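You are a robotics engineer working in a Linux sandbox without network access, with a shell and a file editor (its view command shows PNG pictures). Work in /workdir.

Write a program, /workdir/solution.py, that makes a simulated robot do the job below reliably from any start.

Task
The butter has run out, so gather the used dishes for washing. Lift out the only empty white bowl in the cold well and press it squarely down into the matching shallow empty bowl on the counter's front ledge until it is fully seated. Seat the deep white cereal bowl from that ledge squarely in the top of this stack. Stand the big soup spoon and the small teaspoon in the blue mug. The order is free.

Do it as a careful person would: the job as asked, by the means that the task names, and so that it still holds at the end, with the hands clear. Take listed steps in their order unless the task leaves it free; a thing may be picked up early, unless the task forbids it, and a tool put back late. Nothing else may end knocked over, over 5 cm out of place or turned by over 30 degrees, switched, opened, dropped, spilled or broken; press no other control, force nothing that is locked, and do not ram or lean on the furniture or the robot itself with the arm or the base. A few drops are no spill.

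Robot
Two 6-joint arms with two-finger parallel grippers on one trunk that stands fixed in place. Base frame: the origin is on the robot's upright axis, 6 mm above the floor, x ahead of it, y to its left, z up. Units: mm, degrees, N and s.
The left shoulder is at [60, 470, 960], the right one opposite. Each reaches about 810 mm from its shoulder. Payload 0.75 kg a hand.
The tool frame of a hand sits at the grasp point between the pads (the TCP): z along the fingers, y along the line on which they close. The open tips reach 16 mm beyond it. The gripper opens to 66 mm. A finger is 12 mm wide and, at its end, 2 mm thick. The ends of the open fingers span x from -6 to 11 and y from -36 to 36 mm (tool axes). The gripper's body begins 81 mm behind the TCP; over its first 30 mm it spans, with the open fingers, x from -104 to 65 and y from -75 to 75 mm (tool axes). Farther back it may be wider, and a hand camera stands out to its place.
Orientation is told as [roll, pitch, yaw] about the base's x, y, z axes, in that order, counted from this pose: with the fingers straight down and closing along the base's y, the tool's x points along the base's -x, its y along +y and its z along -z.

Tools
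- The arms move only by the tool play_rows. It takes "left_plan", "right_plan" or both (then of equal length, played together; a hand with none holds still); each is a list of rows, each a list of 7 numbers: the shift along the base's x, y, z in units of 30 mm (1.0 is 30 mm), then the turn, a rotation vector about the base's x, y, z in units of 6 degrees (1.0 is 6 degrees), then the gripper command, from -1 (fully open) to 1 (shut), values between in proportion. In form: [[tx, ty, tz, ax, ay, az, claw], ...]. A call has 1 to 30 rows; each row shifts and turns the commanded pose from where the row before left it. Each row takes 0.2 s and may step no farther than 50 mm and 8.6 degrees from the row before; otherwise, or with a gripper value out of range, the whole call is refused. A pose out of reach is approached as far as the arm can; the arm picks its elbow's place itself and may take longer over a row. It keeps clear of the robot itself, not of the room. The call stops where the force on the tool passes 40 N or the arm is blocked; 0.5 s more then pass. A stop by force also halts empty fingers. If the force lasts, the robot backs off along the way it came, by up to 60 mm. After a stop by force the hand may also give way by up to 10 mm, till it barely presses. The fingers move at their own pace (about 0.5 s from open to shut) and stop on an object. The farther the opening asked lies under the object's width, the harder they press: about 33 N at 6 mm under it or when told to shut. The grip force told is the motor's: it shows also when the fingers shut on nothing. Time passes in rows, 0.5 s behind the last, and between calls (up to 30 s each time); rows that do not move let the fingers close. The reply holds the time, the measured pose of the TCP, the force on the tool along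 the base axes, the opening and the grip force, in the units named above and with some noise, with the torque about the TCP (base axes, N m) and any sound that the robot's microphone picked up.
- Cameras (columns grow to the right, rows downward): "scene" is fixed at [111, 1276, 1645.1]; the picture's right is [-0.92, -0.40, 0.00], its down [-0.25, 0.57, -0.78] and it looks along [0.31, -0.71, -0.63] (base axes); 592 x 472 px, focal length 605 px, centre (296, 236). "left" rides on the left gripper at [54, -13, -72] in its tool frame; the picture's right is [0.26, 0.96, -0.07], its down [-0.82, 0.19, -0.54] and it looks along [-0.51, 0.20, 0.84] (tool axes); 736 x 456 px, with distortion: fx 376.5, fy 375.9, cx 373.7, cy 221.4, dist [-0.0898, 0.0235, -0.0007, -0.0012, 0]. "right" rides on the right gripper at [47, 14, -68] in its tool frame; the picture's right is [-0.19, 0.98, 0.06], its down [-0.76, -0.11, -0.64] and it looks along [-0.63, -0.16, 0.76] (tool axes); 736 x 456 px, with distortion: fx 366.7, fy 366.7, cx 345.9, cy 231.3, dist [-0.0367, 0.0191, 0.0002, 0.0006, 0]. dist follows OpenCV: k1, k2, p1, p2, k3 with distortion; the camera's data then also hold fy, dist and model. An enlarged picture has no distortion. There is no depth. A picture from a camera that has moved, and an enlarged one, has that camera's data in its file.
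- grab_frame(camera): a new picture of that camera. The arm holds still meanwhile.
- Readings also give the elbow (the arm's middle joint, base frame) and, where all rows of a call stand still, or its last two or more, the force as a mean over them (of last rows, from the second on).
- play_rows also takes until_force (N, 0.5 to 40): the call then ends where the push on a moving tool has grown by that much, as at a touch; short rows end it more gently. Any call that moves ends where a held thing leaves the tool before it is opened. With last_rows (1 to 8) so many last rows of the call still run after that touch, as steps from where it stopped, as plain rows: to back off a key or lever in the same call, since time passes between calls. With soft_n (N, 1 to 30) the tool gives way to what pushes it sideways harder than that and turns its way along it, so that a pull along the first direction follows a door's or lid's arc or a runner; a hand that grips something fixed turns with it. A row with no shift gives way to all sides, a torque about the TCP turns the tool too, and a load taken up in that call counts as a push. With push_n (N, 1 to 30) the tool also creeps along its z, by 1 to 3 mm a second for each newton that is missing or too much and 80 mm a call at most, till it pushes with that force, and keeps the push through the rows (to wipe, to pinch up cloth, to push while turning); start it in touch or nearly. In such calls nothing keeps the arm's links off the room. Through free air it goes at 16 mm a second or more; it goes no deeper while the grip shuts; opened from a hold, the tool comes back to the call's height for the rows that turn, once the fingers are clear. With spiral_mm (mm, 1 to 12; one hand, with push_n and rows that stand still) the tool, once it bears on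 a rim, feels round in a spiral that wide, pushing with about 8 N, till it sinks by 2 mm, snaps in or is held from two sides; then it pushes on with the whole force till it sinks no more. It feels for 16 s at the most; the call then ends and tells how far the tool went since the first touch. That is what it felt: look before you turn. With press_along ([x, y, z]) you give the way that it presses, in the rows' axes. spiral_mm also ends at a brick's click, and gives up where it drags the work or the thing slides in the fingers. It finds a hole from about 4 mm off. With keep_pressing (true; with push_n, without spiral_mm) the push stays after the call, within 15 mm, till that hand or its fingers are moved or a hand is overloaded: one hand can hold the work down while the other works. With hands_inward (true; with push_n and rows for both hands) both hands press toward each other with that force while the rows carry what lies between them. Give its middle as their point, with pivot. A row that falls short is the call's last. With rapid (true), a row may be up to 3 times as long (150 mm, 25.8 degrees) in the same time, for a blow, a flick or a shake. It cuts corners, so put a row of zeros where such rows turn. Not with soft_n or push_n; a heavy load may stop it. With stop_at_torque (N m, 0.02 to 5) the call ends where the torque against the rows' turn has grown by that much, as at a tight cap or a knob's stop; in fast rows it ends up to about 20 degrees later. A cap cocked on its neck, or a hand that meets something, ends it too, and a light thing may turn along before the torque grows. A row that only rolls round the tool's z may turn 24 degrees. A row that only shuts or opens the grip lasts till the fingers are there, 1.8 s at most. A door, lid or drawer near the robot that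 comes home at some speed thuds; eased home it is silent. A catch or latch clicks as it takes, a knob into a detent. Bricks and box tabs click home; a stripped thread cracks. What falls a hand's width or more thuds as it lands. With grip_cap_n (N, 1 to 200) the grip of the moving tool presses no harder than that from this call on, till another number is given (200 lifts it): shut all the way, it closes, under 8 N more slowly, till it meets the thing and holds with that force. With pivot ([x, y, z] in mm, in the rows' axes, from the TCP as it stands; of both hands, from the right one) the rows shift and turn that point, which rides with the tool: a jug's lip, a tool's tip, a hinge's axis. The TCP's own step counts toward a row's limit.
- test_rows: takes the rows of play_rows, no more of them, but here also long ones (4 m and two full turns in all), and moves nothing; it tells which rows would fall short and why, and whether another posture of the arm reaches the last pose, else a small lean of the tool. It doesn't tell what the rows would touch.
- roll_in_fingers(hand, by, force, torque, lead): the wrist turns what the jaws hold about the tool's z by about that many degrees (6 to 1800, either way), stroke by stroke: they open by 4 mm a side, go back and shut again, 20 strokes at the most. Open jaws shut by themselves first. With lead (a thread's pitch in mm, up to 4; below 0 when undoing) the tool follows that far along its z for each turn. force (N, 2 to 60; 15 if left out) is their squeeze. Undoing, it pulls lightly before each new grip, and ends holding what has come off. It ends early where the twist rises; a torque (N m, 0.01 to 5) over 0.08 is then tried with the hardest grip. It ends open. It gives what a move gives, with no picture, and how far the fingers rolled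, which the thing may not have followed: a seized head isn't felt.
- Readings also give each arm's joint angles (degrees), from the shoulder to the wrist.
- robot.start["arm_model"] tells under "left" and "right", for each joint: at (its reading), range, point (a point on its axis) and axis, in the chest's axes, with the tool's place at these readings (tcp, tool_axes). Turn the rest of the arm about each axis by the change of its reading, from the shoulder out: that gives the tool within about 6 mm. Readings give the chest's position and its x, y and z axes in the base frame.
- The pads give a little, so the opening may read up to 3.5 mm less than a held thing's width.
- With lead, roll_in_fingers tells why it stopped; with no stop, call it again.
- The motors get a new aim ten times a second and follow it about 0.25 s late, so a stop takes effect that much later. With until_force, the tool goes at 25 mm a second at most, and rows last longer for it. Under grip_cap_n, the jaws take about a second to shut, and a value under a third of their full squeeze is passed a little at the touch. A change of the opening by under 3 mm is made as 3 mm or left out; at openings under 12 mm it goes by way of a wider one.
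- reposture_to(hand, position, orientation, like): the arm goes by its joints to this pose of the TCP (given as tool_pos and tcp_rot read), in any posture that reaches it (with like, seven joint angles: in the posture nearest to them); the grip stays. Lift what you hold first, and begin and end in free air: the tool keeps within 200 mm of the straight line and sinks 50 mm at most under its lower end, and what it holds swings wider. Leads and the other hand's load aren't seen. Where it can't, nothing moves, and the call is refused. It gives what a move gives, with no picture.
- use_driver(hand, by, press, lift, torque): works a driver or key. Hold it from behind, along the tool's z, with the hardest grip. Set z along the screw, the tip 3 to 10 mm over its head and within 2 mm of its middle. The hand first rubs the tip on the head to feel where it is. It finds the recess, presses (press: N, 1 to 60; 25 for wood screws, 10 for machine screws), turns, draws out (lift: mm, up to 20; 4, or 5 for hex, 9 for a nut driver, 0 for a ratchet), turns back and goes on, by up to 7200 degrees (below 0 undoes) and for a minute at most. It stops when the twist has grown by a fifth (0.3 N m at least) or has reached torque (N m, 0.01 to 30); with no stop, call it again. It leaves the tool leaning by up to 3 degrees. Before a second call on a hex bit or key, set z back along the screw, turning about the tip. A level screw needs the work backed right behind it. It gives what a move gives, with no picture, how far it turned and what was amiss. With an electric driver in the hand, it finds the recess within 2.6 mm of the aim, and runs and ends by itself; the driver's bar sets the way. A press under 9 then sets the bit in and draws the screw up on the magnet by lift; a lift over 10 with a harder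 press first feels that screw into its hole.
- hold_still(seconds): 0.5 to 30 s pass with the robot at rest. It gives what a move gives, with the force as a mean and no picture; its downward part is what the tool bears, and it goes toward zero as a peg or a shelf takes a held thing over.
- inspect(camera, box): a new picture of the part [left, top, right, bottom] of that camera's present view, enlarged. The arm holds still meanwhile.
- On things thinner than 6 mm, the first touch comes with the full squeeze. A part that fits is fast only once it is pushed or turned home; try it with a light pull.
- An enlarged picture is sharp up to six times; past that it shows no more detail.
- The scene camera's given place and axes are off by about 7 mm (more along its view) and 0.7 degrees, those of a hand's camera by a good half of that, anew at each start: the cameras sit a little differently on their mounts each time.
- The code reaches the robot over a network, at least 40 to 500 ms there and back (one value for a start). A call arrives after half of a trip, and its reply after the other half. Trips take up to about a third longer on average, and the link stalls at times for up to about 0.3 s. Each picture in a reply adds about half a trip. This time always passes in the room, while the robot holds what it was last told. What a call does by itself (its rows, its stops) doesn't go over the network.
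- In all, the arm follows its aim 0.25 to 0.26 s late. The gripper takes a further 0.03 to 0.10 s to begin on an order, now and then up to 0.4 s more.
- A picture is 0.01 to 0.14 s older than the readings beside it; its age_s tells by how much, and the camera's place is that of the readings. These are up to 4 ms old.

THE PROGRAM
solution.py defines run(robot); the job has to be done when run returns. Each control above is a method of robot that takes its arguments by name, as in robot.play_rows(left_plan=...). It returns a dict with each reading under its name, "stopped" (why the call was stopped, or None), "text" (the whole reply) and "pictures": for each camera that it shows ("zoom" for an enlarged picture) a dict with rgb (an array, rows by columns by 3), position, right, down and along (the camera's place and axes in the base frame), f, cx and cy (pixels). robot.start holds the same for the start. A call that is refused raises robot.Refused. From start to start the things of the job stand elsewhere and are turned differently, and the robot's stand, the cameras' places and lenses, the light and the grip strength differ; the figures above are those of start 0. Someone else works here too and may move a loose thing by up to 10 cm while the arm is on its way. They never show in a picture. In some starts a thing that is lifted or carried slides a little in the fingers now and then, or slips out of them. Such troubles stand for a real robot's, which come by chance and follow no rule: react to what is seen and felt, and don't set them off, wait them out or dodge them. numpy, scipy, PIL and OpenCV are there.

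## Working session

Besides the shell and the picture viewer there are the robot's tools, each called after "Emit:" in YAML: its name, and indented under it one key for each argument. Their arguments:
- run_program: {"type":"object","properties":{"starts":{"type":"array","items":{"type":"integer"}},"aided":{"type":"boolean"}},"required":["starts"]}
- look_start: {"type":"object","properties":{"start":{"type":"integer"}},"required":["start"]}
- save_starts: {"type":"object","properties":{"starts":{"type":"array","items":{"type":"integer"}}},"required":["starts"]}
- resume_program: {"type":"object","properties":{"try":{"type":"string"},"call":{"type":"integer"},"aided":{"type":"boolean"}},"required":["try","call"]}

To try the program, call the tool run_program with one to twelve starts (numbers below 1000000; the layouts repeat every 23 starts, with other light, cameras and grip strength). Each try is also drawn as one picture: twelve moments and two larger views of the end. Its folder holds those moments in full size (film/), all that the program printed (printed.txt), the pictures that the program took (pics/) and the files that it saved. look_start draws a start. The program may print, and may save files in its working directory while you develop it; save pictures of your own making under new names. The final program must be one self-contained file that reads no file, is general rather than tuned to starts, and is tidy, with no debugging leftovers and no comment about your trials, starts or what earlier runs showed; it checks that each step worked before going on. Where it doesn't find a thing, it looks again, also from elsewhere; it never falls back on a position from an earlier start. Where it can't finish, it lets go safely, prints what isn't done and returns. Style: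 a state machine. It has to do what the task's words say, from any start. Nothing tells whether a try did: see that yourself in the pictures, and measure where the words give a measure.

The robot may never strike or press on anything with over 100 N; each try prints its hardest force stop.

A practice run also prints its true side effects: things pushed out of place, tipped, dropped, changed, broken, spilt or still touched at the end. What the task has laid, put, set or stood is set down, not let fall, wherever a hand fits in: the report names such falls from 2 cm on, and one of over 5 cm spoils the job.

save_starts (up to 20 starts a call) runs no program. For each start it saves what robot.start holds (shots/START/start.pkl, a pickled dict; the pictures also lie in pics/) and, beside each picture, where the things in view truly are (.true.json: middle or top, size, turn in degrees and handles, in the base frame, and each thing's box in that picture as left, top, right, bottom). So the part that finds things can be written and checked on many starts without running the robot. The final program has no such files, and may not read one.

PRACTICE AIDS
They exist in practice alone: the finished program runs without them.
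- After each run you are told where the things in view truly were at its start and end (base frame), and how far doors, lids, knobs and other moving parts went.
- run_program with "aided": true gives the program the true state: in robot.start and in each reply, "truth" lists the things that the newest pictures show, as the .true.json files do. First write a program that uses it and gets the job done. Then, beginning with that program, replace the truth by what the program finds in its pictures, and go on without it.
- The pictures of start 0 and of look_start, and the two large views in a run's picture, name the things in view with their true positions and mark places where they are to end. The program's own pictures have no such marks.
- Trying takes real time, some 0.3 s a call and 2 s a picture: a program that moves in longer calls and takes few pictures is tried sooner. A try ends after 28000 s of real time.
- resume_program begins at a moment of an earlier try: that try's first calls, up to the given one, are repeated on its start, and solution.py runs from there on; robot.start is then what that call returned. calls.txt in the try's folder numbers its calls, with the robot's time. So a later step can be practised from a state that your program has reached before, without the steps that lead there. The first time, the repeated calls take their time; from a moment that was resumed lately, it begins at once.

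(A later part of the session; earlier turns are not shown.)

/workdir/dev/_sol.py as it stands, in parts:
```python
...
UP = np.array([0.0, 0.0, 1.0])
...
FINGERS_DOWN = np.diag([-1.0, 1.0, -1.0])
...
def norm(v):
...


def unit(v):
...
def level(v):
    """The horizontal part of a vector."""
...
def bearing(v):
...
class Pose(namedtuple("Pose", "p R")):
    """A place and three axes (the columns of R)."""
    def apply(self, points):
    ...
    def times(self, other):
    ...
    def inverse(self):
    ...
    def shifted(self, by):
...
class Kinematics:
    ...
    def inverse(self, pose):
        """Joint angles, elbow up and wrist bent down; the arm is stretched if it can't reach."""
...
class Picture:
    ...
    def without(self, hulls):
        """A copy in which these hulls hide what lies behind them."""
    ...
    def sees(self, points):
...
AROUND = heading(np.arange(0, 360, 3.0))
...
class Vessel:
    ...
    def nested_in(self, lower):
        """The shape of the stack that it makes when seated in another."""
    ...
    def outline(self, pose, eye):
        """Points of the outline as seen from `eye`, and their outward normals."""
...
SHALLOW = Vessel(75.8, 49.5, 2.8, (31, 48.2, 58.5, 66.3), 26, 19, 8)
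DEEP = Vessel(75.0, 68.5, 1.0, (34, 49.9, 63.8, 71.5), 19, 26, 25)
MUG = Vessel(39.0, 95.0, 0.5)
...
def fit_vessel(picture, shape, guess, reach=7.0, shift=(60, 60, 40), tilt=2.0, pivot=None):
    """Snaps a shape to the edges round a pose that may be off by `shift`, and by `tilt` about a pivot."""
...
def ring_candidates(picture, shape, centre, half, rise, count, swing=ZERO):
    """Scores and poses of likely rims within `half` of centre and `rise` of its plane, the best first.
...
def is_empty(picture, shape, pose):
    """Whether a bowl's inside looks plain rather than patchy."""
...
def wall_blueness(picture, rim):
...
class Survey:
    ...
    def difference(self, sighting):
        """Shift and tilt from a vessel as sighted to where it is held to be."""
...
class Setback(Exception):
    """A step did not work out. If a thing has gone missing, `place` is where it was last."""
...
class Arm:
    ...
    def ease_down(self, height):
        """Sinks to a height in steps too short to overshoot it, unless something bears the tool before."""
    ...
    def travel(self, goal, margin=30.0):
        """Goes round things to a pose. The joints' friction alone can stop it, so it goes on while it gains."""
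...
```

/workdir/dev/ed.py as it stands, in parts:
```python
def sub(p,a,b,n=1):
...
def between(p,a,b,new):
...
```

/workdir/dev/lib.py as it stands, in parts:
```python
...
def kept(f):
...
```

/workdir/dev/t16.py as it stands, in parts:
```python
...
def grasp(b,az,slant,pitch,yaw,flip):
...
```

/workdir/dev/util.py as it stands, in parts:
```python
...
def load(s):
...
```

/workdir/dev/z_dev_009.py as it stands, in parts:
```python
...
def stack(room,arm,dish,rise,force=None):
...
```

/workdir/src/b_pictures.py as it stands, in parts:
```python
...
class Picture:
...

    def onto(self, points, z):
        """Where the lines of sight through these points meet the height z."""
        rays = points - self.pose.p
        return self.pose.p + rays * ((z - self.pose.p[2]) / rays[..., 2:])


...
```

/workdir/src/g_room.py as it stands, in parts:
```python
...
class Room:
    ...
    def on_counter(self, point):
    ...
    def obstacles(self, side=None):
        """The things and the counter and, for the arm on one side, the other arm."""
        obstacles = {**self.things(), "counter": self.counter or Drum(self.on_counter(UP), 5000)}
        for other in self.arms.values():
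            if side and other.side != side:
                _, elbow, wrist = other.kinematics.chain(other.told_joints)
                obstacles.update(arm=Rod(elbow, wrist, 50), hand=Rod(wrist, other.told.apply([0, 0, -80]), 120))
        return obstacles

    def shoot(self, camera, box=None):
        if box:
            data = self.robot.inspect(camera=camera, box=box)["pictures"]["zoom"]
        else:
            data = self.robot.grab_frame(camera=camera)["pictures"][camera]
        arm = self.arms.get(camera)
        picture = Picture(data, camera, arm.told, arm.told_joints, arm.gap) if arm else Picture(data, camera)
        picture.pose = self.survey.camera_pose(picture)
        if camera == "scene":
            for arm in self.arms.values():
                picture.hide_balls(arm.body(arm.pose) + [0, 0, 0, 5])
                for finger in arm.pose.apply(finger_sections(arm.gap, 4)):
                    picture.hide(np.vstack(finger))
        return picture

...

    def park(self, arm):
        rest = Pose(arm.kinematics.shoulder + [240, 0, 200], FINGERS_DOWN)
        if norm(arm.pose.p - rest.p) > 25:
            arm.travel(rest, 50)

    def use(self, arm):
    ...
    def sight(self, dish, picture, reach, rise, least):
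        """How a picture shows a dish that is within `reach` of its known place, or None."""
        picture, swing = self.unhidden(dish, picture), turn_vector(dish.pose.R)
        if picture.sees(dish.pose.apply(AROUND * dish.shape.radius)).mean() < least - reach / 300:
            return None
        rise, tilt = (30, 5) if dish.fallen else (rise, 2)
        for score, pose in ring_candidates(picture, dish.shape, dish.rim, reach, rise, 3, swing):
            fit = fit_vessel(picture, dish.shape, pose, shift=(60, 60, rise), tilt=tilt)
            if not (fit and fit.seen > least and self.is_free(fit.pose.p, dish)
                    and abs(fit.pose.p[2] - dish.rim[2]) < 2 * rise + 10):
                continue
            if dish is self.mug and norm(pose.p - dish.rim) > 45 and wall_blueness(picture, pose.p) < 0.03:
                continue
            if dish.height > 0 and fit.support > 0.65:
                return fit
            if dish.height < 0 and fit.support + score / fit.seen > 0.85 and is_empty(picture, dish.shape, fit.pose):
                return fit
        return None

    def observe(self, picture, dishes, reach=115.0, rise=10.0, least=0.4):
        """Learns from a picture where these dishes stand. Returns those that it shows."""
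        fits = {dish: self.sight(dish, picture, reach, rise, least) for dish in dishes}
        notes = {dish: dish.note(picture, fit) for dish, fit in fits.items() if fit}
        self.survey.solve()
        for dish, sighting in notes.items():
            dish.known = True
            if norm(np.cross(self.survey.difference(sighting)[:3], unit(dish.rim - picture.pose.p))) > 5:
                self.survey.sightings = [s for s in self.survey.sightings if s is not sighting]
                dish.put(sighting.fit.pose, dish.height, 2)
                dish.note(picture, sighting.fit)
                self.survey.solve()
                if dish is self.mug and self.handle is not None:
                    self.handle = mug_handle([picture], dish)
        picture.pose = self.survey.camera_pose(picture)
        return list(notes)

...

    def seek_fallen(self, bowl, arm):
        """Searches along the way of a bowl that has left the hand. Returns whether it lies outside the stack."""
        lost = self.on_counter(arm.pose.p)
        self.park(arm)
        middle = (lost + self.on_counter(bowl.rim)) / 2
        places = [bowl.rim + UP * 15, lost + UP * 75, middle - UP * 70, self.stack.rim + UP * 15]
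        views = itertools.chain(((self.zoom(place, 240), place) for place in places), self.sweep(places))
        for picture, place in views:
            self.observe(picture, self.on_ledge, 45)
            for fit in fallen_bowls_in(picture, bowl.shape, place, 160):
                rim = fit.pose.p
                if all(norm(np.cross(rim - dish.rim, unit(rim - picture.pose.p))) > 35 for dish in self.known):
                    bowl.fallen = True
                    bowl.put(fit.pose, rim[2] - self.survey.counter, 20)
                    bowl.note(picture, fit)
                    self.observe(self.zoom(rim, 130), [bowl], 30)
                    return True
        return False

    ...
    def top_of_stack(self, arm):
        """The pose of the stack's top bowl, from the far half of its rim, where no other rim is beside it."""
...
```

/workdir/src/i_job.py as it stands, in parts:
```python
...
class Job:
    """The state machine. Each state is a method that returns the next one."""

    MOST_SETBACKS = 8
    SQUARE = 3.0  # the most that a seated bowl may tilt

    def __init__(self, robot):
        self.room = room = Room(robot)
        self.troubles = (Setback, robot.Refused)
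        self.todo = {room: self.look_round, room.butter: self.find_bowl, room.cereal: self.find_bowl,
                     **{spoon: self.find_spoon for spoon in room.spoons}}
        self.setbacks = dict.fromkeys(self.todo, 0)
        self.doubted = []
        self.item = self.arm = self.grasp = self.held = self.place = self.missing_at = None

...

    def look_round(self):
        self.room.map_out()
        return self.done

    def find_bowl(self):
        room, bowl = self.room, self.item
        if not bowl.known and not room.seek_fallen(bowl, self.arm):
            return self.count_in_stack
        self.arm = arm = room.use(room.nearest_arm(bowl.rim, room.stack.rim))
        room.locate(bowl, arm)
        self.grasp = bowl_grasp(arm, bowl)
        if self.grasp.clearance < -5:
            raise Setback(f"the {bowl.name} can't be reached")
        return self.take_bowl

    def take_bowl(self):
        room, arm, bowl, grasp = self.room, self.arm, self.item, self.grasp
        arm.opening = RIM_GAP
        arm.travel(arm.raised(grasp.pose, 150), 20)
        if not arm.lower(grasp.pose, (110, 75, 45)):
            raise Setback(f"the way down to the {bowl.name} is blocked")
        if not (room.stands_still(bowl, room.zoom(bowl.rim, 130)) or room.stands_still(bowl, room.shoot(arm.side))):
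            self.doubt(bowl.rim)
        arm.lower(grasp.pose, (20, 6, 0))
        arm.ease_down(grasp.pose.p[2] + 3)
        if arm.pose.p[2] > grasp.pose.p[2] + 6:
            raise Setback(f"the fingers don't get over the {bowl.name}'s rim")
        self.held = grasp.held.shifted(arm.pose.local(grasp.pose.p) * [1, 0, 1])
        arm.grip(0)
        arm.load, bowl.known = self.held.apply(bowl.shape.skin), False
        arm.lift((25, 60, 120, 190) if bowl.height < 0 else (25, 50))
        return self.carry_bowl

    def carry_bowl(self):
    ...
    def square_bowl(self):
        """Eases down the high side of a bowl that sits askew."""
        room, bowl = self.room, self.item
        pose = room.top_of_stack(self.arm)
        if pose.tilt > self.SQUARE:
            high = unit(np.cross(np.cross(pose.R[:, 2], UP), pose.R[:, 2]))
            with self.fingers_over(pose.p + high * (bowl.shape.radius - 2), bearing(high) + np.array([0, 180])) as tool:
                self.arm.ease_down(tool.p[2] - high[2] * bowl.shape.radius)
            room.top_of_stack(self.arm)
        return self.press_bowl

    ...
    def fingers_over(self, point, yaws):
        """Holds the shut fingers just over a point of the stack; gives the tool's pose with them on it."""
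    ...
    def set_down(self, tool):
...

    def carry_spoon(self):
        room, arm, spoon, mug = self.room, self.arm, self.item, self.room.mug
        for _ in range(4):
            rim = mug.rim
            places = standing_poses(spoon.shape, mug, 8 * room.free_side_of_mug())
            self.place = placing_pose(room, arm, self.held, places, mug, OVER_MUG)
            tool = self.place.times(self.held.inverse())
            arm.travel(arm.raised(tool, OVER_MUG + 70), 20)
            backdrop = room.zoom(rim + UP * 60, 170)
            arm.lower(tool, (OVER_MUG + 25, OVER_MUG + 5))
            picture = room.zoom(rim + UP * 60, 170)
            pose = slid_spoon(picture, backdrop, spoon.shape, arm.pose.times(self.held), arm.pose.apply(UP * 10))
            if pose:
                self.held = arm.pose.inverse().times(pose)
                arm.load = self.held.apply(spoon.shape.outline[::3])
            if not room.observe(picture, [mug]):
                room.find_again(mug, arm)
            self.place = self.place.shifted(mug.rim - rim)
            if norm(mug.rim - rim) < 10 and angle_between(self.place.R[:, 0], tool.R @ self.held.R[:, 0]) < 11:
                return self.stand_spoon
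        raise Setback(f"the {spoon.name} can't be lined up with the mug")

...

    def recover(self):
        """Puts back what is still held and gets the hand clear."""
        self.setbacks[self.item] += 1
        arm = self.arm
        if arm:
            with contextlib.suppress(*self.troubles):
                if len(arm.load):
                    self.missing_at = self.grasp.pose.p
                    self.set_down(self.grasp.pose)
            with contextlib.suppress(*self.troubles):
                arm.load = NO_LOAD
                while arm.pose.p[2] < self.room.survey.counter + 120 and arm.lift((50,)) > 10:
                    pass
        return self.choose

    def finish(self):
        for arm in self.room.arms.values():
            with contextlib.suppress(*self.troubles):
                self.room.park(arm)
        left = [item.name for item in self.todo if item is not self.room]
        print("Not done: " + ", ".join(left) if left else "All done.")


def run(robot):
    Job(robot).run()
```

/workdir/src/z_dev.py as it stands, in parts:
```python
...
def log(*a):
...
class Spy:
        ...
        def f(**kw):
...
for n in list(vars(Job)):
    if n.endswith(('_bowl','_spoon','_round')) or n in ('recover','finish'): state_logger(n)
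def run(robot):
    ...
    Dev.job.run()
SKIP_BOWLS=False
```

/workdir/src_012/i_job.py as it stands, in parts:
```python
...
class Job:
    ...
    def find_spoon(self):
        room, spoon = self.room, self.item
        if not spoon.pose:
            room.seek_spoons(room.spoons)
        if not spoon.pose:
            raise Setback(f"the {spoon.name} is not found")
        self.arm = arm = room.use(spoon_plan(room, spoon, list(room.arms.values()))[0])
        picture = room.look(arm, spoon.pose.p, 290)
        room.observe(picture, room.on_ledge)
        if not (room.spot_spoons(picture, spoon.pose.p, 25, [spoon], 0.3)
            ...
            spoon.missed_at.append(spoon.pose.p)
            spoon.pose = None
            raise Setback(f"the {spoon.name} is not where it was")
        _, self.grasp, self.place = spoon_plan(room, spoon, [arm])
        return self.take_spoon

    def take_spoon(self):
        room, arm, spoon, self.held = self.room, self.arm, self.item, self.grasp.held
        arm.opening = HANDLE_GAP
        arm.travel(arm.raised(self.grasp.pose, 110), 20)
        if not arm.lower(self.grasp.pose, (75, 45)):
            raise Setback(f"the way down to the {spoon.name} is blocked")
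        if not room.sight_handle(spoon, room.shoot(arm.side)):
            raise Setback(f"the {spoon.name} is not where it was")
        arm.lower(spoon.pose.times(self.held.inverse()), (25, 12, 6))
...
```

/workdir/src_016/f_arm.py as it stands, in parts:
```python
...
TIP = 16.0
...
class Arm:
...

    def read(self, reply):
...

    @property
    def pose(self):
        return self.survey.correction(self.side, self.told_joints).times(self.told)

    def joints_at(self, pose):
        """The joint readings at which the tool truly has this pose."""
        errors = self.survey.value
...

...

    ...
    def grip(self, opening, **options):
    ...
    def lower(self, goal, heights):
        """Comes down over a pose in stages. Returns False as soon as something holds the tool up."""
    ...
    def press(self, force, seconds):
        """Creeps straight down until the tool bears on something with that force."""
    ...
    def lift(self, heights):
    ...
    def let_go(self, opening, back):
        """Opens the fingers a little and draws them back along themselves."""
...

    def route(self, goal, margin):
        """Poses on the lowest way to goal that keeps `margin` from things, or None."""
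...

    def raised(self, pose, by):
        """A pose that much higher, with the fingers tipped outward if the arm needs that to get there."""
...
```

```bash
cd /workdir/dev && cat > t44.py <<'E'
from lib import *
import glob,random
from multiprocessing import Pool
def one(f):
    p0,k=kept(f); out=[]; rims=k['rims']
    shapes={'blue mug':MUG,'shallow bowl':SHALLOW,'cereal bowl':DEEP}
    if 'shallow bowl' not in rims:
        if 'butter bowl' in rims: shapes['butter bowl']=SHALLOW.nested_in(SHALLOW)
        else: shapes['cereal bowl']=DEEP.nested_in(SHALLOW.nested_in(SHALLOW))
    for n,sh in shapes.items():
        rim=rims.get(n)
        if rim is None: continue
        p=p0.without([rims[m]+shapes[m].skin for m in shapes if m in rims and norm(rims[m]-p0.pose.p)<norm(rim-p0.pose.p)])
        vis=p.sees(rim+AROUND*sh.radius).mean()
        if vis<.02: continue
        for score,pose in ring_candidates(p,sh,rim,115,10,3):
            fit=fit_vessel(p,sh,pose,shift=(60,60,10),tilt=2)
            if fit and fit.seen>.4 and abs(fit.pose.p[2]-rim[2])<30 and all(norm(level(fit.pose.p-rims[m]))>.8*(sh.radius+shapes[m].radius) for m in shapes if m in rims and m!=n):
                d=norm(np.cross(fit.pose.p-rim,unit(rim-p.pose.p)))
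                out.append((f[8:-4],n[:4],round(d),round(fit.support,2),round(float(score/fit.seen),2),round(fit.seen,2),round(float(wall_blueness(p,pose.p)),2)))
                if d<8: break
    return out
fs=[f for pat in ('carry_spoon','stand_spoon','check_spoon','find_spoon','find_bowl','press_bowl','square_bowl') for f in glob.glob(f'../runs/01[3-8]_*/k*{pat}_?.pkl')]
with Pool(2) as P: R=sum(P.map(one,fs),[])
pickle.dump(R,open('t44.pkl','wb'))
print(len(fs),len(R))
for r in sorted([r for r in R if r[2]<8],key=lambda r:r[3]+r[4])[:14]: print(*r)
print()
for r in sorted([r for r in R if r[2]>=8],key=lambda r:-r[3]-r[4])[:14]: print(*r)
E
time OMP_NUM_THREADS=1 python t44.py
```

```text
896 1749
014_start11/k145_find_spoon_r cere 6 0.37 0.34 1.0 0.0
018_start50/k126_find_spoon_r cere 4 0.48 0.3 0.72 0.0
018_start50/k139_find_spoon_r blue 3 0.7 0.31 0.88 0.38
013_start0/k075_find_bowl_s butt 0 0.66 0.38 1.0 0.0
014_start7/k052_square_bowl_r butt 1 0.58 0.46 0.86 0.0
018_start46/k048_square_bowl_s butt 4 0.63 0.47 1.0 0.0
015_start17/k212_check_spoon_l blue 1 0.57 0.54 1.0 0.52
013_start2/k163_check_spoon_r blue 1 0.65 0.46 0.55 0.49
017_start40/k254_check_spoon_l blue 1 0.54 0.58 0.75 0.36
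014_start12/k181_check_spoon_r blue 2 0.62 0.52 0.92 0.48
015_start21/k200_check_spoon_l blue 2 0.55 0.6 1.0 0.21
017_start40/k250_check_spoon_l blue 1 0.57 0.58 0.89 0.41
015_start17/k126_find_spoon_l blue 4 0.63 0.52 0.54 0.53
013_start3/k219_carry_spoon_s blue 0 0.69 0.47 1.0 0.4

017_start41/k069_find_bowl_r cere 61 1.0 0.71 0.82 0.0
016_start1/k066_find_bowl_r cere 53 1.0 0.68 0.65 0.0
015_start17/k111_find_spoon_r cere 16 0.98 0.7 1.0 0.0
017_start40/k112_find_bowl_l cere 85 0.99 0.67 0.68 0.0
014_start10/k084_find_bowl_r cere 99 0.96 0.69 0.46 0.0
018_start50/k128_find_spoon_r cere 14 1.0 0.62 0.97 0.0
017_start42/k097_square_bowl_s butt 11 1.0 0.61 1.0 0.0
013_start3/k066_find_bowl_l cere 82 0.98 0.62 0.82 0.0
017_start42/k116_find_bowl_l cere 53 0.95 0.64 1.0 0.0
014_start11/k066_square_bowl_s butt 10 0.99 0.6 1.0 0.0
014_start11/k145_find_spoon_r cere 15 0.98 0.6 1.0 0.0
015_start17/k111_find_spoon_r blue 14 0.81 0.73 1.0 0.56
015_start17/k113_find_spoon_r cere 9 1.0 0.54 0.55 0.0
017_start40/k261_check_spoon_r cere 11 0.98 0.55 0.53 0.0
real	0m44.809s
user	1m18.909s
sys	0m7.554s
```

```bash
cd /workdir/dev && python - <<'E'
import pickle
R=pickle.load(open('t44.pkl','rb'))
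B=sorted([r for r in R if r[2]>=20 and .85<r[3]+r[4]<1.45],key=lambda r:-r[3]-r[4])
for r in B[:22]: print(*r)
print([ (r[0],r[2]) for r in R if r[1]=='blue' and r[2]>=12 and r[3]+r[4]>1.2])
print([ (r[0],r[2]) for r in R if r[1] in('shal','butt') and r[2]>=20 and r[3]+r[4]>1.2])
E
```

```text
013_start0/k082_find_bowl_l butt 30 0.84 0.51 0.85 0.0
013_start0/k075_find_bowl_s butt 21 0.71 0.64 1.0 0.0
015_start15/k113_find_spoon_r blue 20 0.71 0.54 0.92 0.47
014_start12/k099_find_spoon_r cere 24 0.63 0.57 0.75 0.0
018_start50/k126_find_spoon_r cere 26 0.75 0.36 0.74 0.0
018_start48/k175_stand_spoon_s cere 20 0.55 0.53 0.41 0.0
014_start11/k143_find_spoon_r cere 31 0.55 0.48 0.59 0.0
017_start41/k097_square_bowl_s blue 57 0.6 0.4 0.44 0.0
017_start40/k293_check_spoon_l blue 47 0.52 0.45 0.48 0.0
018_start50/k130_find_spoon_r cere 31 0.51 0.43 0.56 0.0
016_start1/k102_find_spoon_s cere 27 0.51 0.43 0.48 0.0
013_start0/k086_find_bowl_l blue 110 0.6 0.34 0.6 0.0
018_start48/k168_carry_spoon_s cere 21 0.52 0.41 0.56 0.0
017_start40/k263_check_spoon_r cere 22 0.41 0.52 0.52 0.0
015_start18/k132_find_spoon_r blue 107 0.55 0.37 1.0 0.0
017_start44/k147_find_spoon_l blue 121 0.57 0.35 1.0 0.0
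013_start0/k170_stand_spoon_l blue 120 0.5 0.41 0.48 0.0
013_start3/k153_stand_spoon_l blue 136 0.52 0.37 0.64 0.0
015_start15/k113_find_spoon_r cere 38 0.44 0.45 0.53 0.0
014_start7/k158_find_spoon_r cere 27 0.51 0.38 0.42 0.0
017_start41/k221_check_spoon_r blue 42 0.54 0.34 0.42 0.0
018_start50/k139_find_spoon_r blue 62 0.6 0.28 1.0 0.0
[('017_start40/k259_check_spoon_r', 12), ('018_start50/k128_find_spoon_r', 15), ('015_start15/k113_find_spoon_r', 20), ('017_start45/k095_find_spoon_r', 15), ('014_start12/k099_find_spoon_r', 18), ('014_start12/k097_find_spoon_r', 17), ('014_start11/k145_find_spoon_r', 14), ('014_start11/k143_find_spoon_r', 16), ('015_start17/k111_find_spoon_r', 14)]
[('013_start0/k082_find_bowl_l', 30), ('013_start0/k075_find_bowl_s', 21)]
```

View /workdir/runs/018_start46/film.png

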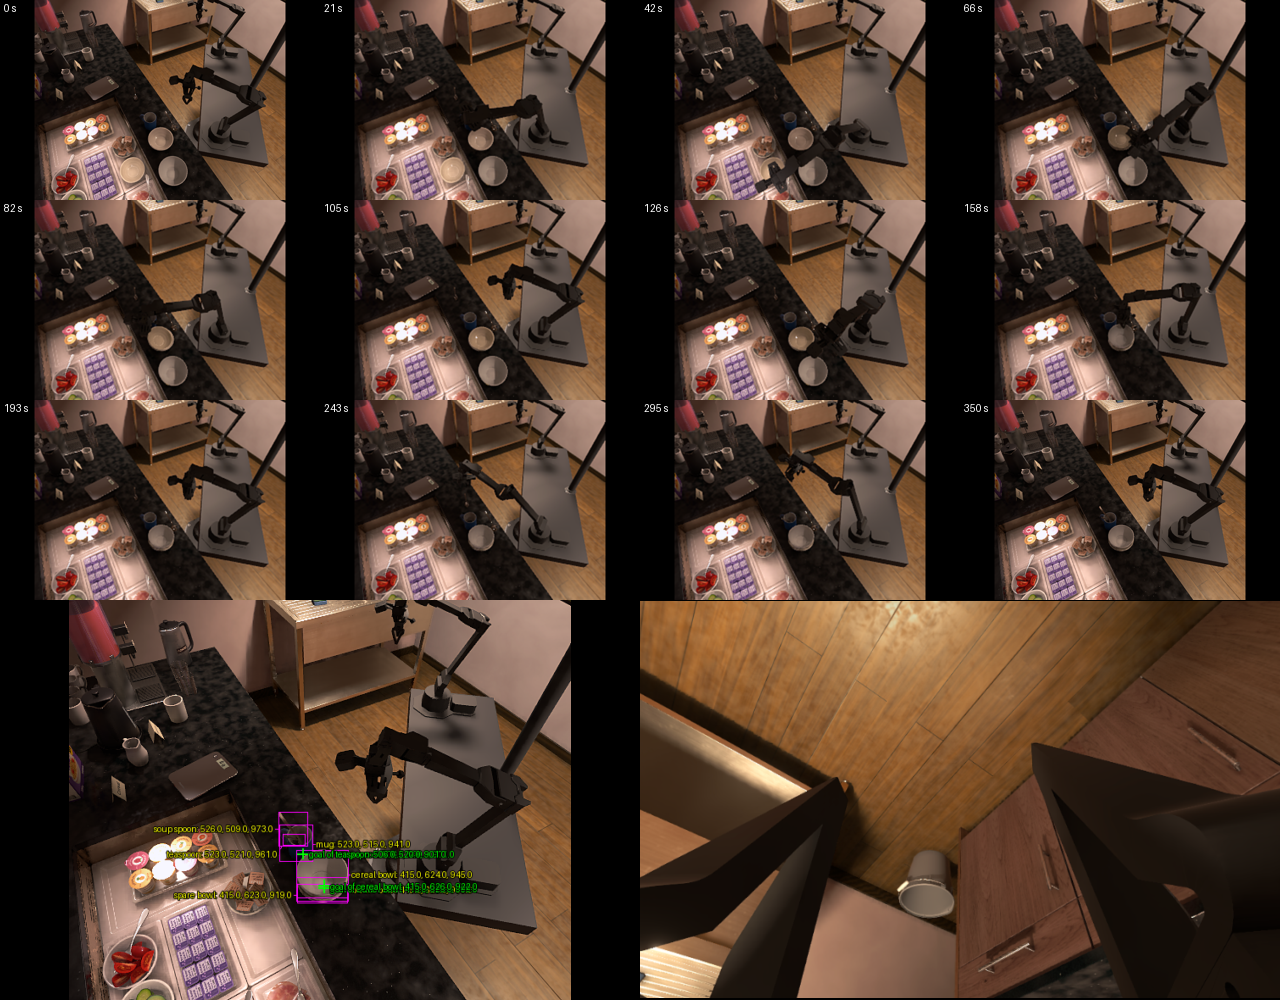

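```bash
cd /workdir && grep -A200 "STATE nest_bowl butter" runs/018_start46/log.txt | grep -B200 -m1 "STATE find_bowl cereal" | sed -E 's/ +/ /g; s/bend.*gap/gap/' | cut -c1-150 | head -48
```

```text
STATE nest_bowl butter bowl call 37 t 61.2 cpu 6
 play 38 l 1 at [ 357.3 649.9 1000.9] err [ 0.7 -0.9 -0.1] [ 0.2 0.1 -0.2] F [-0.7 0.5 5.6] gap 4.5 
 play 39 l 1 at [356.1 651.3 985.7] err [-0.6 0.4 -0.3] [-0.5 -0.2 0.3] F [0.9 1.5 4.1] gap 4.5 
 play 40 l 1 at [357.1 651.4 973.9] err [ 0.4 0.5 -0.1] [ 0.1 -0. 0. ] F [-0.5 1.3 5.6] gap 4.5 
 play 41 l 1 at [356.2 650.3 966. ] err [-0.5 -0.6 -0. ] [ 0.1 -0. -0.2] F [-1. 1.9 5.1] gap 4.5 
 play 42 l 1 at [357.4 650.8 960.3] err [ 0.8 -0.1 0.3] [0. 0.1 0.1] F [0.4 2.3 5. ] gap 4.5 
 play 43 l 1 at [358. 650.6 957.5] err [ 1.3 -0.2 1.5] [ 0.1 -0.1 -0. ] F [-0.2 1.7 6.8] gap 4.5 
 play 44 l 0 at [359.6 651.1 959.7] err F [-1.5 -0.7 6.6] gap 14.1 
 play 45 l 9 at [334.3 655.6 998.2] err [-0.9 -1.6 -4.8] [-0. 0.9 0. ] F [ 3. 0.6 -8.5] gap 14.4 
 play 46 l 5 at [ 332.8 655.6 1048.3] err [-1.5 0. 0.1] [-0. -0.1 0. ] F [ 2.1 1.1 -8.5] gap 14.4 
STATE square_bowl butter bowl call 46 t 73.3 cpu 6
 play 47 l 10 at [ 301.5 470.7 1161.3] err [1.5 0.6 1.3] [-0.3 0.1 -0.3] F [ -9.2 0.2 -11.8] gap 14.4 
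 TRUE butter bowl [426.0, 623.0, 932.0] moved [ 14. 4. -56.] yaw -22.0 tilt 13 z [886.0, 977.0]
 TRUE spare bowl [416.0, 623.0, 919.0] moved [-2. 3. 0.] yaw -50.0 tilt 0 z [894.0, 944.0]
 top tilt [-13.2 -1.8] true 13
 play 49 l 13 at [ 497.1 629.9 1032.8] err [ 0.3 -1.5 1.7] [ 0.4 -0.3 -0.2] F [-18. -7.5 -7.4] gap 0.0 
 play 50 l 2 at [ 496.6 632.5 1013.8] err [-0.2 1.1 2.6] [-0.1 0.1 0.1] F [2.5 0.5 5.5] gap 0.0 
 play 51 l 1 at [496. 632.3 997.9] err [-0.8 0.8 -0.3] [-0.1 0.2 0. ] F [3.4 2. 5.9] gap 0.0 
 eased -0.8 [ 6.3 1.9 12. ]
 play 69 l 3 at [496.5 631.9 988.4] err [-1.9 0.3 -9.3] [-0.3 1.2 0. ] F [-0.1 -1. -8.3] gap 0.0 
 play 70 l 3 at [ 498.6 632.2 1011.2] err [ 0.2 0.6 -1.5] [0. 0.2 0.2] F [ 0.2 1.1 -7.6] gap 0.0 
 play 71 l 14 at [ 300.7 468.9 1162.7] err [ 0.7 -1.2 2.7] [-0.2 -0.2 -0.1] F [ 2.5 1.3 -8.2] gap 0.0 
 TRUE butter bowl [413.0, 623.0, 930.0] moved [-13. 0. -2.] yaw -21.0 tilt 3 z [899.0, 961.0]
 sight scene butter bowl 0.80 1.00 [-4.3 6.4 8.8] [-1.6 3.4]
 top tilt [ 2.9 -0.3] true 3
STATE press_bowl butter bowl call 72 t 105.1 cpu 7
 play 73 l 12 at [ 415.4 628. 1016.7] err [-2.6 0.9 1.8] [ 0.6 -0.1 -0.2] F [-12.4 -6. -2.4] gap 0.0 
 play 74 l 4 at [419. 626.5 953.4] err [ 1. -0.6 2. ] [-0. -0.1 0.2] F [2. 1.9 6.2] gap 0.0 
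 play 75 l 1 at [418.2 626.5 939.3] err [ 0.2 -0.6 0.9] [-0.2 -0.1 -0.1] F [1.9 0.9 5.6] gap 0.0 
 play 76 l 0 {'push_n': 18, 'press_along': [0, 0, -1]} at [418. 626.7 929.3] err F [-1.5 1.1 23.8] gap 0.0 
 pressed 18 at 2.9
 play 77 l 3 at [416.1 626.1 946. ] err [ -1.9 -0.6 -13.3] [-0.7 1.4 0.3] F [ 1.1 0. -9.4] gap 0.0 
 play 78 l 6 at [ 417.5 626.3 1017.6] err [-0.5 -0.4 -0.2] [ 0. 0.1 -0.3] F [ 0.8 1. -7.7] gap 0.0 
 play 79 l 11 at [ 303.2 470.7 1162.4] err [3.2 0.6 2.4] [-0.2 -0.3 -0.1] F [ 3.1 1. -7.7] gap 0.0 
 sight scene butter bowl 0.80 1.00 [-0.4 3.9 7.6] [-1.4 3.3]
 top tilt [ 2.8 -0. ] true 3
STATE find_bowl cereal bowl call 80 t 121.5 cpu 7
```

```bash
cd /workdir && python - <<'E'
import json,glob
for f in sorted(glob.glob('shots/0/pics/*scene*.true.json'))+sorted(glob.glob('shots/0/*scene*.true.json')):
    d=json.load(open(f))
    for t in (d if isinstance(d,list) else d.get('things',d)):
        if any(k in t.get('name','') for k in ('goal','bowl','mug')): print(str(t)[:330])
E
ls runs/018_start46 | grep -v pkl; ls runs/018_start46/film; python -c "
import cv2
im=cv2.imread('/workdir/runs/018_start46/film.png')[815:915,140:490]; cv2.imwrite('/workdir/view/a.png',cv2.resize(im,None,fx=3,fy=3,interpolation=cv2.INTER_CUBIC))"
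```

```text
{'name': 'butter bowl', 'centre': [557.0, 789.0, 785.0], 'size': [147.0, 145.0, 50.0], 'yaw': -49.0, 'tilt': 0, 'foot_top_z': [760.0, 809.0], 'box': [131, 353, 223, 429]}
{'name': 'spare bowl', 'top': [418.0, 620.0, 900.0], 'size': [59.0, 59.0], 'yaw': -54.0}
{'name': 'cereal bowl', 'centre': [319.0, 795.0, 928.0], 'size': [150.0, 148.0, 68.0], 'yaw': 67.0, 'tilt': 0, 'foot_top_z': [894.0, 962.0], 'box': [253, 340, 362, 437]}
{'name': 'butter bowl', 'top': [557.0, 789.0, 766.0], 'size': [59.0, 59.0], 'yaw': -49.0}
{'name': 'mug', 'centre': [523.0, 513.0, 941.0], 'size': [116.0, 78.0, 95.0], 'yaw': -17.0, 'tilt': 0, 'foot_top_z': [894.0, 989.0], 'handles': [[575.0, 498.0, 949.0]], 'box': [242, 206, 296, 270]}
{'name': 'spare bowl', 'centre': [418.0, 620.0, 919.0], 'size': [147.0, 145.0, 50.0], 'yaw': -54.0, 'tilt': 0, 'foot_top_z': [894.0, 943.0], 'box': [249, 260, 341, 327]}
calls.txt
film
film.png
log.txt
pics
printed.txt
risen172.png
risen211.png
solution.py
00_0s.png
01_21s.png
02_42s.png
03_66s.png
04_82s.png
05_105s.png
06_126s.png
07_158s.png
08_193s.png
09_243s.png
10_295s.png
11_350s.png
```

View /workdir/view/a.png

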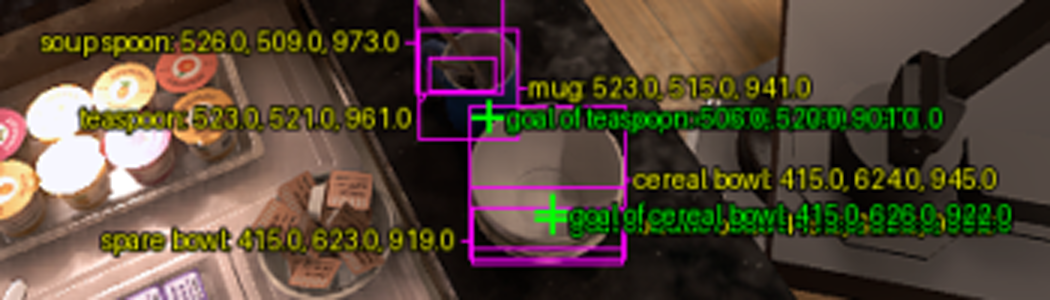

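```bash
cd /workdir && python -c "
import cv2
im=cv2.imread('/workdir/start0/pics/000_scene.png'); print(im.shape); im=im[180:450,:]; cv2.imwrite('/workdir/view/a.png',cv2.resize(im,None,fx=2,fy=2,interpolation=cv2.INTER_CUBIC))"; cat start0/pics/000_scene.json | head -c 600
```

```text
(472, 592, 3)
{"position": [111.0, 1276.0, 1645.1], "right": [-0.9162, -0.4008, 0.0], "down": [-0.2511, 0.574, -0.7794], "along": [0.3124, -0.7141, -0.6265], "f": 605.0, "cx": 296.0, "cy": 236.0, "age_s": 0.092}
```

View /workdir/view/a.png

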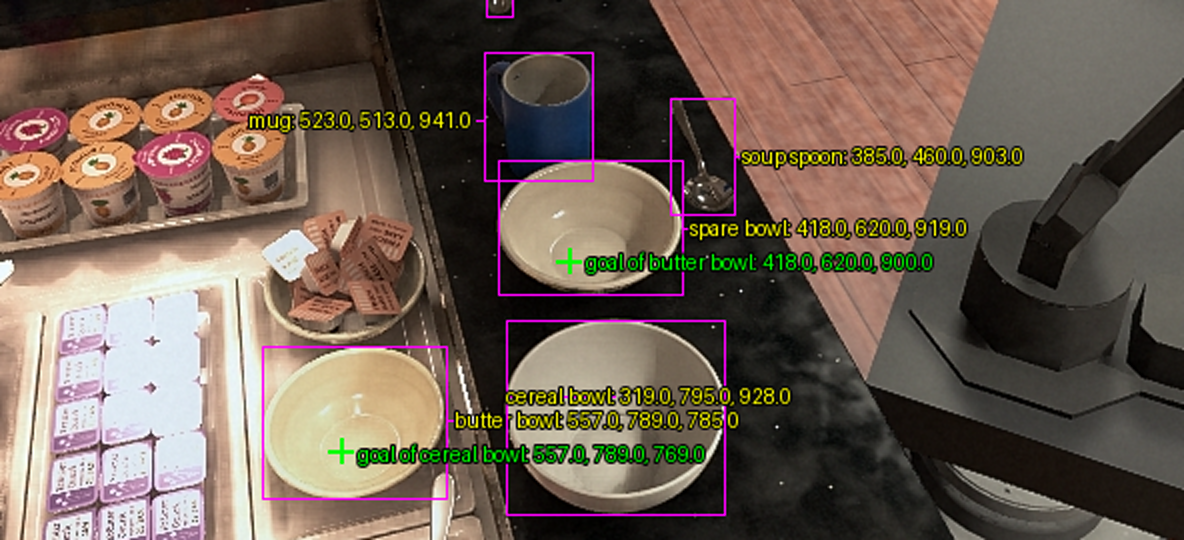

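```bash
cd /workdir/dev && python - <<'E'
import glob,pickle,numpy as np
rows=[]
for d in sorted(glob.glob('../runs/01[1-8]_*')):
    s=[]; ry=None
    for f in sorted(glob.glob(d+'/k*_s.pkl')):
        if not any(x in f for x in ('square','press')): continue
        k=pickle.load(open(f,'rb')); T=k['T']
        if 'spare bowl' not in T: continue
        b,p=T['butter bowl'],T['spare bowl']
        h=lambda t:(t['centre'][2]+sum(t['foot_top_z']))/3
        ry=(b['yaw']-p['yaw'])%360
        s.append(f"{k['item'][0]}{'s' if 'square' in f else 'P'} {h(b)-h(p):.1f}/{b['tilt']}")
    if s: rows.append((ry,d[8:],s,b['size'],p['size']))
for r in sorted(rows,key=lambda r:r[0]): print(int(r[0]),r[1],*r[2],'' if r[3]==r[4]==[147,145,50] else (r[3],r[4]))
E
```

```text
1 016_start1 bs 10.7/2 bP 10.7/2 cs 9.3/0 cP 9.3/0 
9 011_start5 bs 11.0/2 bP 10.3/1 cs 10.7/1 cP 10.3/1 
20 012_start9 bs 10.0/3 bP 9.3/2 cs 8.3/0 cP 8.3/0 
22 013_start9 bs 10.7/2 bP 10.0/2 cs 9.3/0 cP 9.3/0 
28 018_start46 bs 12.7/13 bs 11.3/3 bP 11.3/3 cs 11.0/2 cP 11.3/2 
40 012_start22 bs 9.7/4 bs 9.7/3 bP 9.0/1 cs 8.3/0 cP 8.3/0 
40 015_start18 bs 9.0/2 bP 9.0/2 cs 8.0/0 cP 8.3/0 
40 016_start20 bs 10.3/5 bs 8.7/1 bP 8.0/0 cs 8.0/0 cP 8.0/0 
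40 017_start41 bs 8.3/0 bP 8.3/0 cs 8.0/0 cP 8.0/0 
40 017_start45 bs 8.3/0 bP 8.3/0 cs 8.0/0 cP 8.3/0 
50 016_start10 bs 10.7/1 bP 10.7/1 cs 10.3/1 cP 10.7/1 
52 015_start10 bs 11.3/3 bs 10.3/0 bP 10.3/0 cs 10.3/0 cP 10.3/0 
53 017_start43 bs 10.3/0 bP 10.3/0 cs 10.3/0 cP 10.3/0 
55 012_start19 bs 10.7/0 bP 10.3/0 cs 10.3/0 cP 10.3/0 
60 012_start4 bs 9.0/1 bP 9.0/0 cs 9.0/0 cs 9.0/0 cP 9.0/0 
60 013_start0 bs 9.3/2 bP 8.7/1 cs 8.3/0 cP 8.3/0 
60 013_start2 bs 10.3/3 bP 9.3/1 cs 9.0/0 cP 9.0/0 
60 014_start10 bs 11.3/7 bs 8.3/0 bP 8.3/0 cs 8.3/0 cP 8.3/0 
60 015_start1 bs 9.7/1 bP 9.3/1 cs 9.0/1 cP 9.0/0 
60 018_start47 bs 8.7/1 bP 9.0/0 cs 8.7/0 cP 8.7/0 
60 018_start48 bs 11.0/5 bs 10.0/2 bP 9.3/1 cs 9.0/0 cP 9.0/0 
60 018_start50 bs 10.3/4 bs 9.0/0 bP 9.0/0 cs 9.0/0 cP 9.0/0 
62 014_start8 bs 11.7/6 bP 12.0/6 bs 12.0/6 bs 10.3/0 bP 10.3/0 cs 9.7/0 cP 9.0/0 
75 017_start42 bs 13.3/13 bs 10.7/0 bP 10.7/0 cs 10.7/0 cP 10.3/0 
80 014_start12 bs 9.0/2 bP 8.7/0 cs 8.3/0 cP 8.3/0 
100 014_start7 bs 12.3/8 bs 9.3/0 bP 9.3/0 cs 9.0/0 cP 9.0/0 
120 014_start11 bs 12.7/10 bs 8.7/0 bP 8.3/0 cs 9.3/2 cP 9.3/2 
143 017_start44 bs 11.3/4 bs 10.0/0 bP 10.0/0 cs 10.0/0 cP 10.0/0 
160 011_start6 bs 9.0/2 bP 8.7/1 cs 8.3/0 cP 8.3/0 
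160 014_start14 bs 10.7/6 bP 10.7/5 bs 10.7/5 bs 8.3/0 bP 8.3/0 cs 8.3/0 cP 8.3/0 
160 015_start21 bs 10.3/4 bs 9.3/1 bP 9.0/1 cs 9.0/0 cP 9.0/0 
180 013_start3 bs 10.0/2 bP 9.3/1 cs 9.0/0 cP 9.0/0 
180 018_start49 bs 10.0/3 bP 8.7/0 cs 9.0/0 cP 9.0/0 
220 015_start15 bs 10.7/4 bs 10.0/1 bP 9.0/1 cs 9.0/0 cP 9.0/0 
300 015_start17 bs 9.7/3 bs 8.3/0 bP 8.3/0 cs 8.3/0 cP 8.3/0 
300 017_start40 bs 11.3/5 bs 9.3/2 bP 8.7/1 bs 8.7/1 bP 8.7/0 bs 8.7/0 bs 8.7/0 bP 8.3/0 cs 8.3/0 cP 8.3/0 
```

```bash
cd /workdir && python - <<'E'
import sys; sys.path.insert(0,'/workdir/dev')
from ed import *
between('g_room.py','            if dish.height > 0 and fit.support > 0.65','        return None\n\n    def observe','''            clarity = fit.support + score / fit.seen
            if dish.height > 0 and clarity > (0.95 if picture.apart(fit.pose.p, dish.rim) < 6 else 1.12):
                return fit
            if dish.height < 0 and clarity > 0.85 and is_empty(picture, dish.shape, fit.pose):
                return fit
''')
sub('b_pictures.py','''    def onto(self, points, z):''','''    def apart(self, point, other):
        """The distance between two points across the line of sight."""
        return norm(np.cross(point - other, unit(point - self.pose.p)))

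    def onto(self, points, z):''')
sub('g_room.py','norm(np.cross(self.survey.difference(sighting)[:3], unit(dish.rim - picture.pose.p))) > 5','picture.apart(dish.rim, dish.rim - self.survey.difference(sighting)[:3]) > 5')
sub('g_room.py','norm(np.cross(rim - dish.rim, unit(rim - picture.pose.p))) > 35','picture.apart(rim, dish.rim) > 35')
sub('g_room.py','''    def seek_fallen(self, bowl, arm):
        """Searches along the way of a bowl that has left the hand. Returns whether it lies outside the stack."""
        lost = self.on_counter(arm.pose.p)
        self.park(arm)
''','''    def seek_fallen(self, bowl, lost):
        """Searches between a bowl's old place and where it was lost. Returns whether it lies outside the stack."""
        lost = self.on_counter(lost)
        self.park(*self.arms.values())
''')
sub('g_room.py','''    def park(self, arm):
        rest = Pose(arm.kinematics.shoulder + [240, 0, 200], FINGERS_DOWN)
        if norm(arm.pose.p - rest.p) > 25:
            arm.travel(rest, 50)
''','''    def park(self, *arms):
        for arm in arms:
            rest = Pose(arm.kinematics.shoulder + [240, 0, 200], FINGERS_DOWN)
            if norm(arm.pose.p - rest.p) > 25:
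                arm.travel(rest, 50)
''')
sub('g_room.py','''        for other in self.arms.values():
            if other is not arm:
                self.park(other)
''','''        self.park(*(other for other in self.arms.values() if other is not arm))
''')
sub('g_room.py','''        for arm in self.arms.values():
            self.park(arm)
        return self.zoom''','''        self.park(*self.arms.values())
        return self.zoom''')
sub('i_job.py','''        if not bowl.known and not room.seek_fallen(bowl, self.arm):
            return self.count_in_stack
''','''        lost = bowl.rim if self.missing_at is None else self.missing_at
        if not bowl.known and not room.seek_fallen(bowl, lost):
            if norm(level(lost - room.stack.rim)) > 1.6 * bowl.shape.radius:
                raise Setback(f"the {bowl.name} is not found", lost)
            return self.count_in_stack
''')
between('i_job.py','        pose = room.top_of_stack(self.arm)\n','        return self.press_bowl','''        for share in (1, 0.7, 0.7):
            pose = room.top_of_stack(self.arm)
            if pose.tilt < self.LEVEL:
                break
            high = unit(np.cross(np.cross(pose.R[:, 2], UP), pose.R[:, 2])) * (bowl.shape.radius - 2)
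            with self.fingers_over(pose.p + high, bearing(high) + np.array([0, 180])) as tool:
                self.arm.ease_down(tool.p[2] - share * high[2])
''')
sub('i_job.py','''    SQUARE = 3.0  # the most that a seated bowl may tilt
''','''    LEVEL = 2.0  # a tilt that isn't worth correcting
    SQUARE = 3.5  # the most that a seated bowl may tilt
''')
E
./build.sh; python -c "import solution"; grep -B3 -A3 SLIP runs/01[2-8]_*/log.txt | grep -e SLIP | sed -E 's/ +/ /g; s/F \[.*bend/bend/; s#runs/##; s#/log.txt##' | cut -c1-130
```

```text
2072 solution.py
012_start22: play 77 l 11 at [ 540.6 357.6 1063.3] err [23. 82.5 1.2] [ 1.3 -0.3 -13.7] bend 34 gap 0.0 SLIP
012_start22: play 78 l 6 at [ 570.3 457.7 1005.7] err [ 3.5 1.3 -6.7] [0.5 1. 0.1] bend 21 gap 0.0 SLIP
012_start4: play 176 r 2 at [364.8 90. 954. ] err [ 1.3 -0.4 -21.6] [-0. -0.2 -0.3] bend 24 gap 0.0 SLIP
012_start4: play 177 r 2 at [366.5 90.9 985.6] err [-0.9 0.6 7.1] [ 0.7 -0.5 0.4] bend 15 gap 0.0 SLIP
012_start9: play 170 l 19 at [433.1 256.2 993.2] err [21.4 8.7 25.5] [ 9.9 -10.6 -4.8] bend 78 gap 0.0 SLIP
013_start0: play 73 l 5 at [ 427.6 543. 1033.8] err [-0.4 0.9 5.2] [-0. -0.7 -0.5] bend 85 gap 0.0 SLIP
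013_start3: play 200 l 3 at [362.2 -2.7 949. ] err [ 0.3 0.4 -5.1] [ 0.8 0.4 -0.3] bend 24 gap 0.0 SLIP
014_start10: play 148 r 3 at [ 310.8 -419.4 966.7] err [-1.1 -0.9 0.2] [-0.3 0.1 -0.1] bend 120 gap 0.0 SLIP
014_start11: play 166 r 4 at [451.5 -55.2 972.2] err [ 0.3 0.7 -0.4] [-0.2 0.3 -0.2] bend 16 gap 0.0 SLIP
015_start1: play 32 r 7 at [ 642.2 -241.6 931.2] err [1.5 2.1 6.6] [ 0.1 -0.3 0.5] bend 17 gap 0.0 SLIP
015_start1: play 56 r 3 at [ 651.5 -192.5 822.2] err [-3.2 -1.2 -8.6] [-0.5 1.1 0. ] bend 30 gap 0.0 SLIP
016_start10: play 123 r 22 at [ 285.4 -284.3 973.1] err [ 2.8 0.9 12.8] [-0.3 -0.5 -0.1] bend 118 gap 0.0 SLIP
017_start41: play 120 r 3 at [ 380.3 -681.1 969.6] err [0.4 0.5 1.1] [-0.2 -0.4 -0.1] bend 109 gap 0.0 SLIP
017_start42: play 33 l 3 at [737.4 582.3 824. ] err [ -4.2 -3.5 -14.4] [-0.4 1.1 -0.3] bend 21 gap 0.0 SLIP
```

```bash
cd /workdir && python - <<'E'
import sys; sys.path.insert(0,'/workdir/dev')
from ed import *
between('i_job.py','    def recover(self):','    def finish(self):','''    def recover(self):
        """Gets the hand clear. If it still holds something, it tries twice more and then puts it back."""
        self.setbacks[self.item] += 1
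        arm = self.arm
        if arm and len(arm.load):
            self.missing_at = arm.pose.apply(self.held.p)
        with contextlib.suppress(*self.troubles):
            while arm and arm.lowest < self.room.survey.counter + 105 and arm.lift((50,)) > 10:
                pass
        return self.fallbacks.pop(0) if arm and len(arm.load) else self.choose

    def put_back(self):
        """Sets down what the hand holds: where it came from or, with no way there, under the hand."""
        arm, tool = self.arm, self.grasp.pose
        arm.travel(arm.raised(tool, 45 if tool.p[2] > self.room.survey.counter else 190), 20)
        arm.set_down(tool)
        self.missing_at = tool.p
        return self.recover

    def put_down(self):
        arm = self.arm
        arm.set_down(arm.pose.shifted(UP * (self.room.survey.counter - arm.lowest)))
        return self.recover

    def pick_up(self, points, heights, carry):
        """Shuts the fingers on the thing that these points lie on, lifts it and goes on to `carry`."""
        self.arm.grip(0)
        self.arm.load = self.held.apply(points)
        self.fallbacks = [carry, carry, self.put_back, self.put_down, self.finish]
        self.arm.lift(heights)
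        return carry

''')
sub('i_job.py','''        """Sets down what the hand holds: where it came from or, with no way there, under the hand."""
''','')
sub('i_job.py','''        arm.grip(0)
        arm.load, bowl.known = self.held.apply(bowl.shape.skin), False
        arm.lift((25, 60, 120, 190) if bowl.height < 0 else (25, 50))
        return self.carry_bowl
''','''        bowl.known = False
        return self.pick_up(bowl.shape.skin, (25, 60, 120, 190) if bowl.height < 0 else (25, 50), self.carry_bowl)
''')
between('i_job.py','''        arm.grip(0)
        arm.load, spoon.pose''','    def carry_spoon','''        spoon.pose = None
        return self.pick_up(spoon.shape.outline[::3], (20, 45), self.shift_spoon if self.place else self.carry_spoon)

    def shift_spoon(self):
        """Lays a spoon where an arm can pinch it the right way for the mug."""
        arm, tool = self.arm, self.place.times(self.held.inverse())
        arm.travel(arm.raised(tool, 45), 20)
        arm.set_down(tool)
        self.item.pose, self.missing_at = self.place, None
        self.setbacks[self.item] += 0.5
        return self.choose

''')
sub('i_job.py','''        self.doubted = []
''','''        self.doubted, self.fallbacks = [], []
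''')
sub('f_arm.py','''    def route(self, goal, margin):''','''    def set_down(self, goal):
        """Lowers the load from right over a pose until something bears it, and lets go."""
        self.lower(goal, [*np.arange(25, self.pose.p[2] - goal.p[2] - 10, 30)[::-1], 12, 6])
        self.press(3, 1.6)
        self.let_go(self.gap + 16, 40)

    def route(self, goal, margin):''')
sub('f_arm.py','''    def joints_at(self, pose):''','''    @property
    def lowest(self):
        """The height of the lowest point of the fingertips and their load."""
        return self.pose.apply([UP * TIP, *self.load])[:, 2].min()

    def joints_at(self, pose):''')
# order: pick_up next to the other helpers
s=open('/workdir/src/i_job.py').read()
i=s.index('    def pick_up'); j=s.index('    def finish'); blk=s[i:j]; s=s[:i]+s[j:]
s=s.replace('    def look_round(self):',blk+'    def look_round(self):'); open('/workdir/src/i_job.py','w').write(s)
sub('z_dev.py',"n in ('recover','finish')","n in ('recover','finish','put_back','put_down')")
sub('z_dev.py','''SKIP_BOWLS=False''','''SKIP_BOWLS=False
FAULTS={}
def faulty(name):
    f=getattr(Job,name)
    def g(self):
        key=(name,self.item.name)
        if FAULTS.get(key,0)>0:
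            FAULTS[key]-=1; log('SETBACK injected',key); raise Setback('injected')
        return f(self)
    setattr(Job,name,g)
for n in ('nest_bowl','stand_spoon'): faulty(n)
''')
E
sed -i "s/^FAULTS={}/FAULTS={('nest_bowl','butter bowl'):3,('nest_bowl','cereal bowl'):3,('stand_spoon','teaspoon'):3}/" src/z_dev.py; ./build.sh; python -c "import solution"
```

```text
2102 solution.py
```

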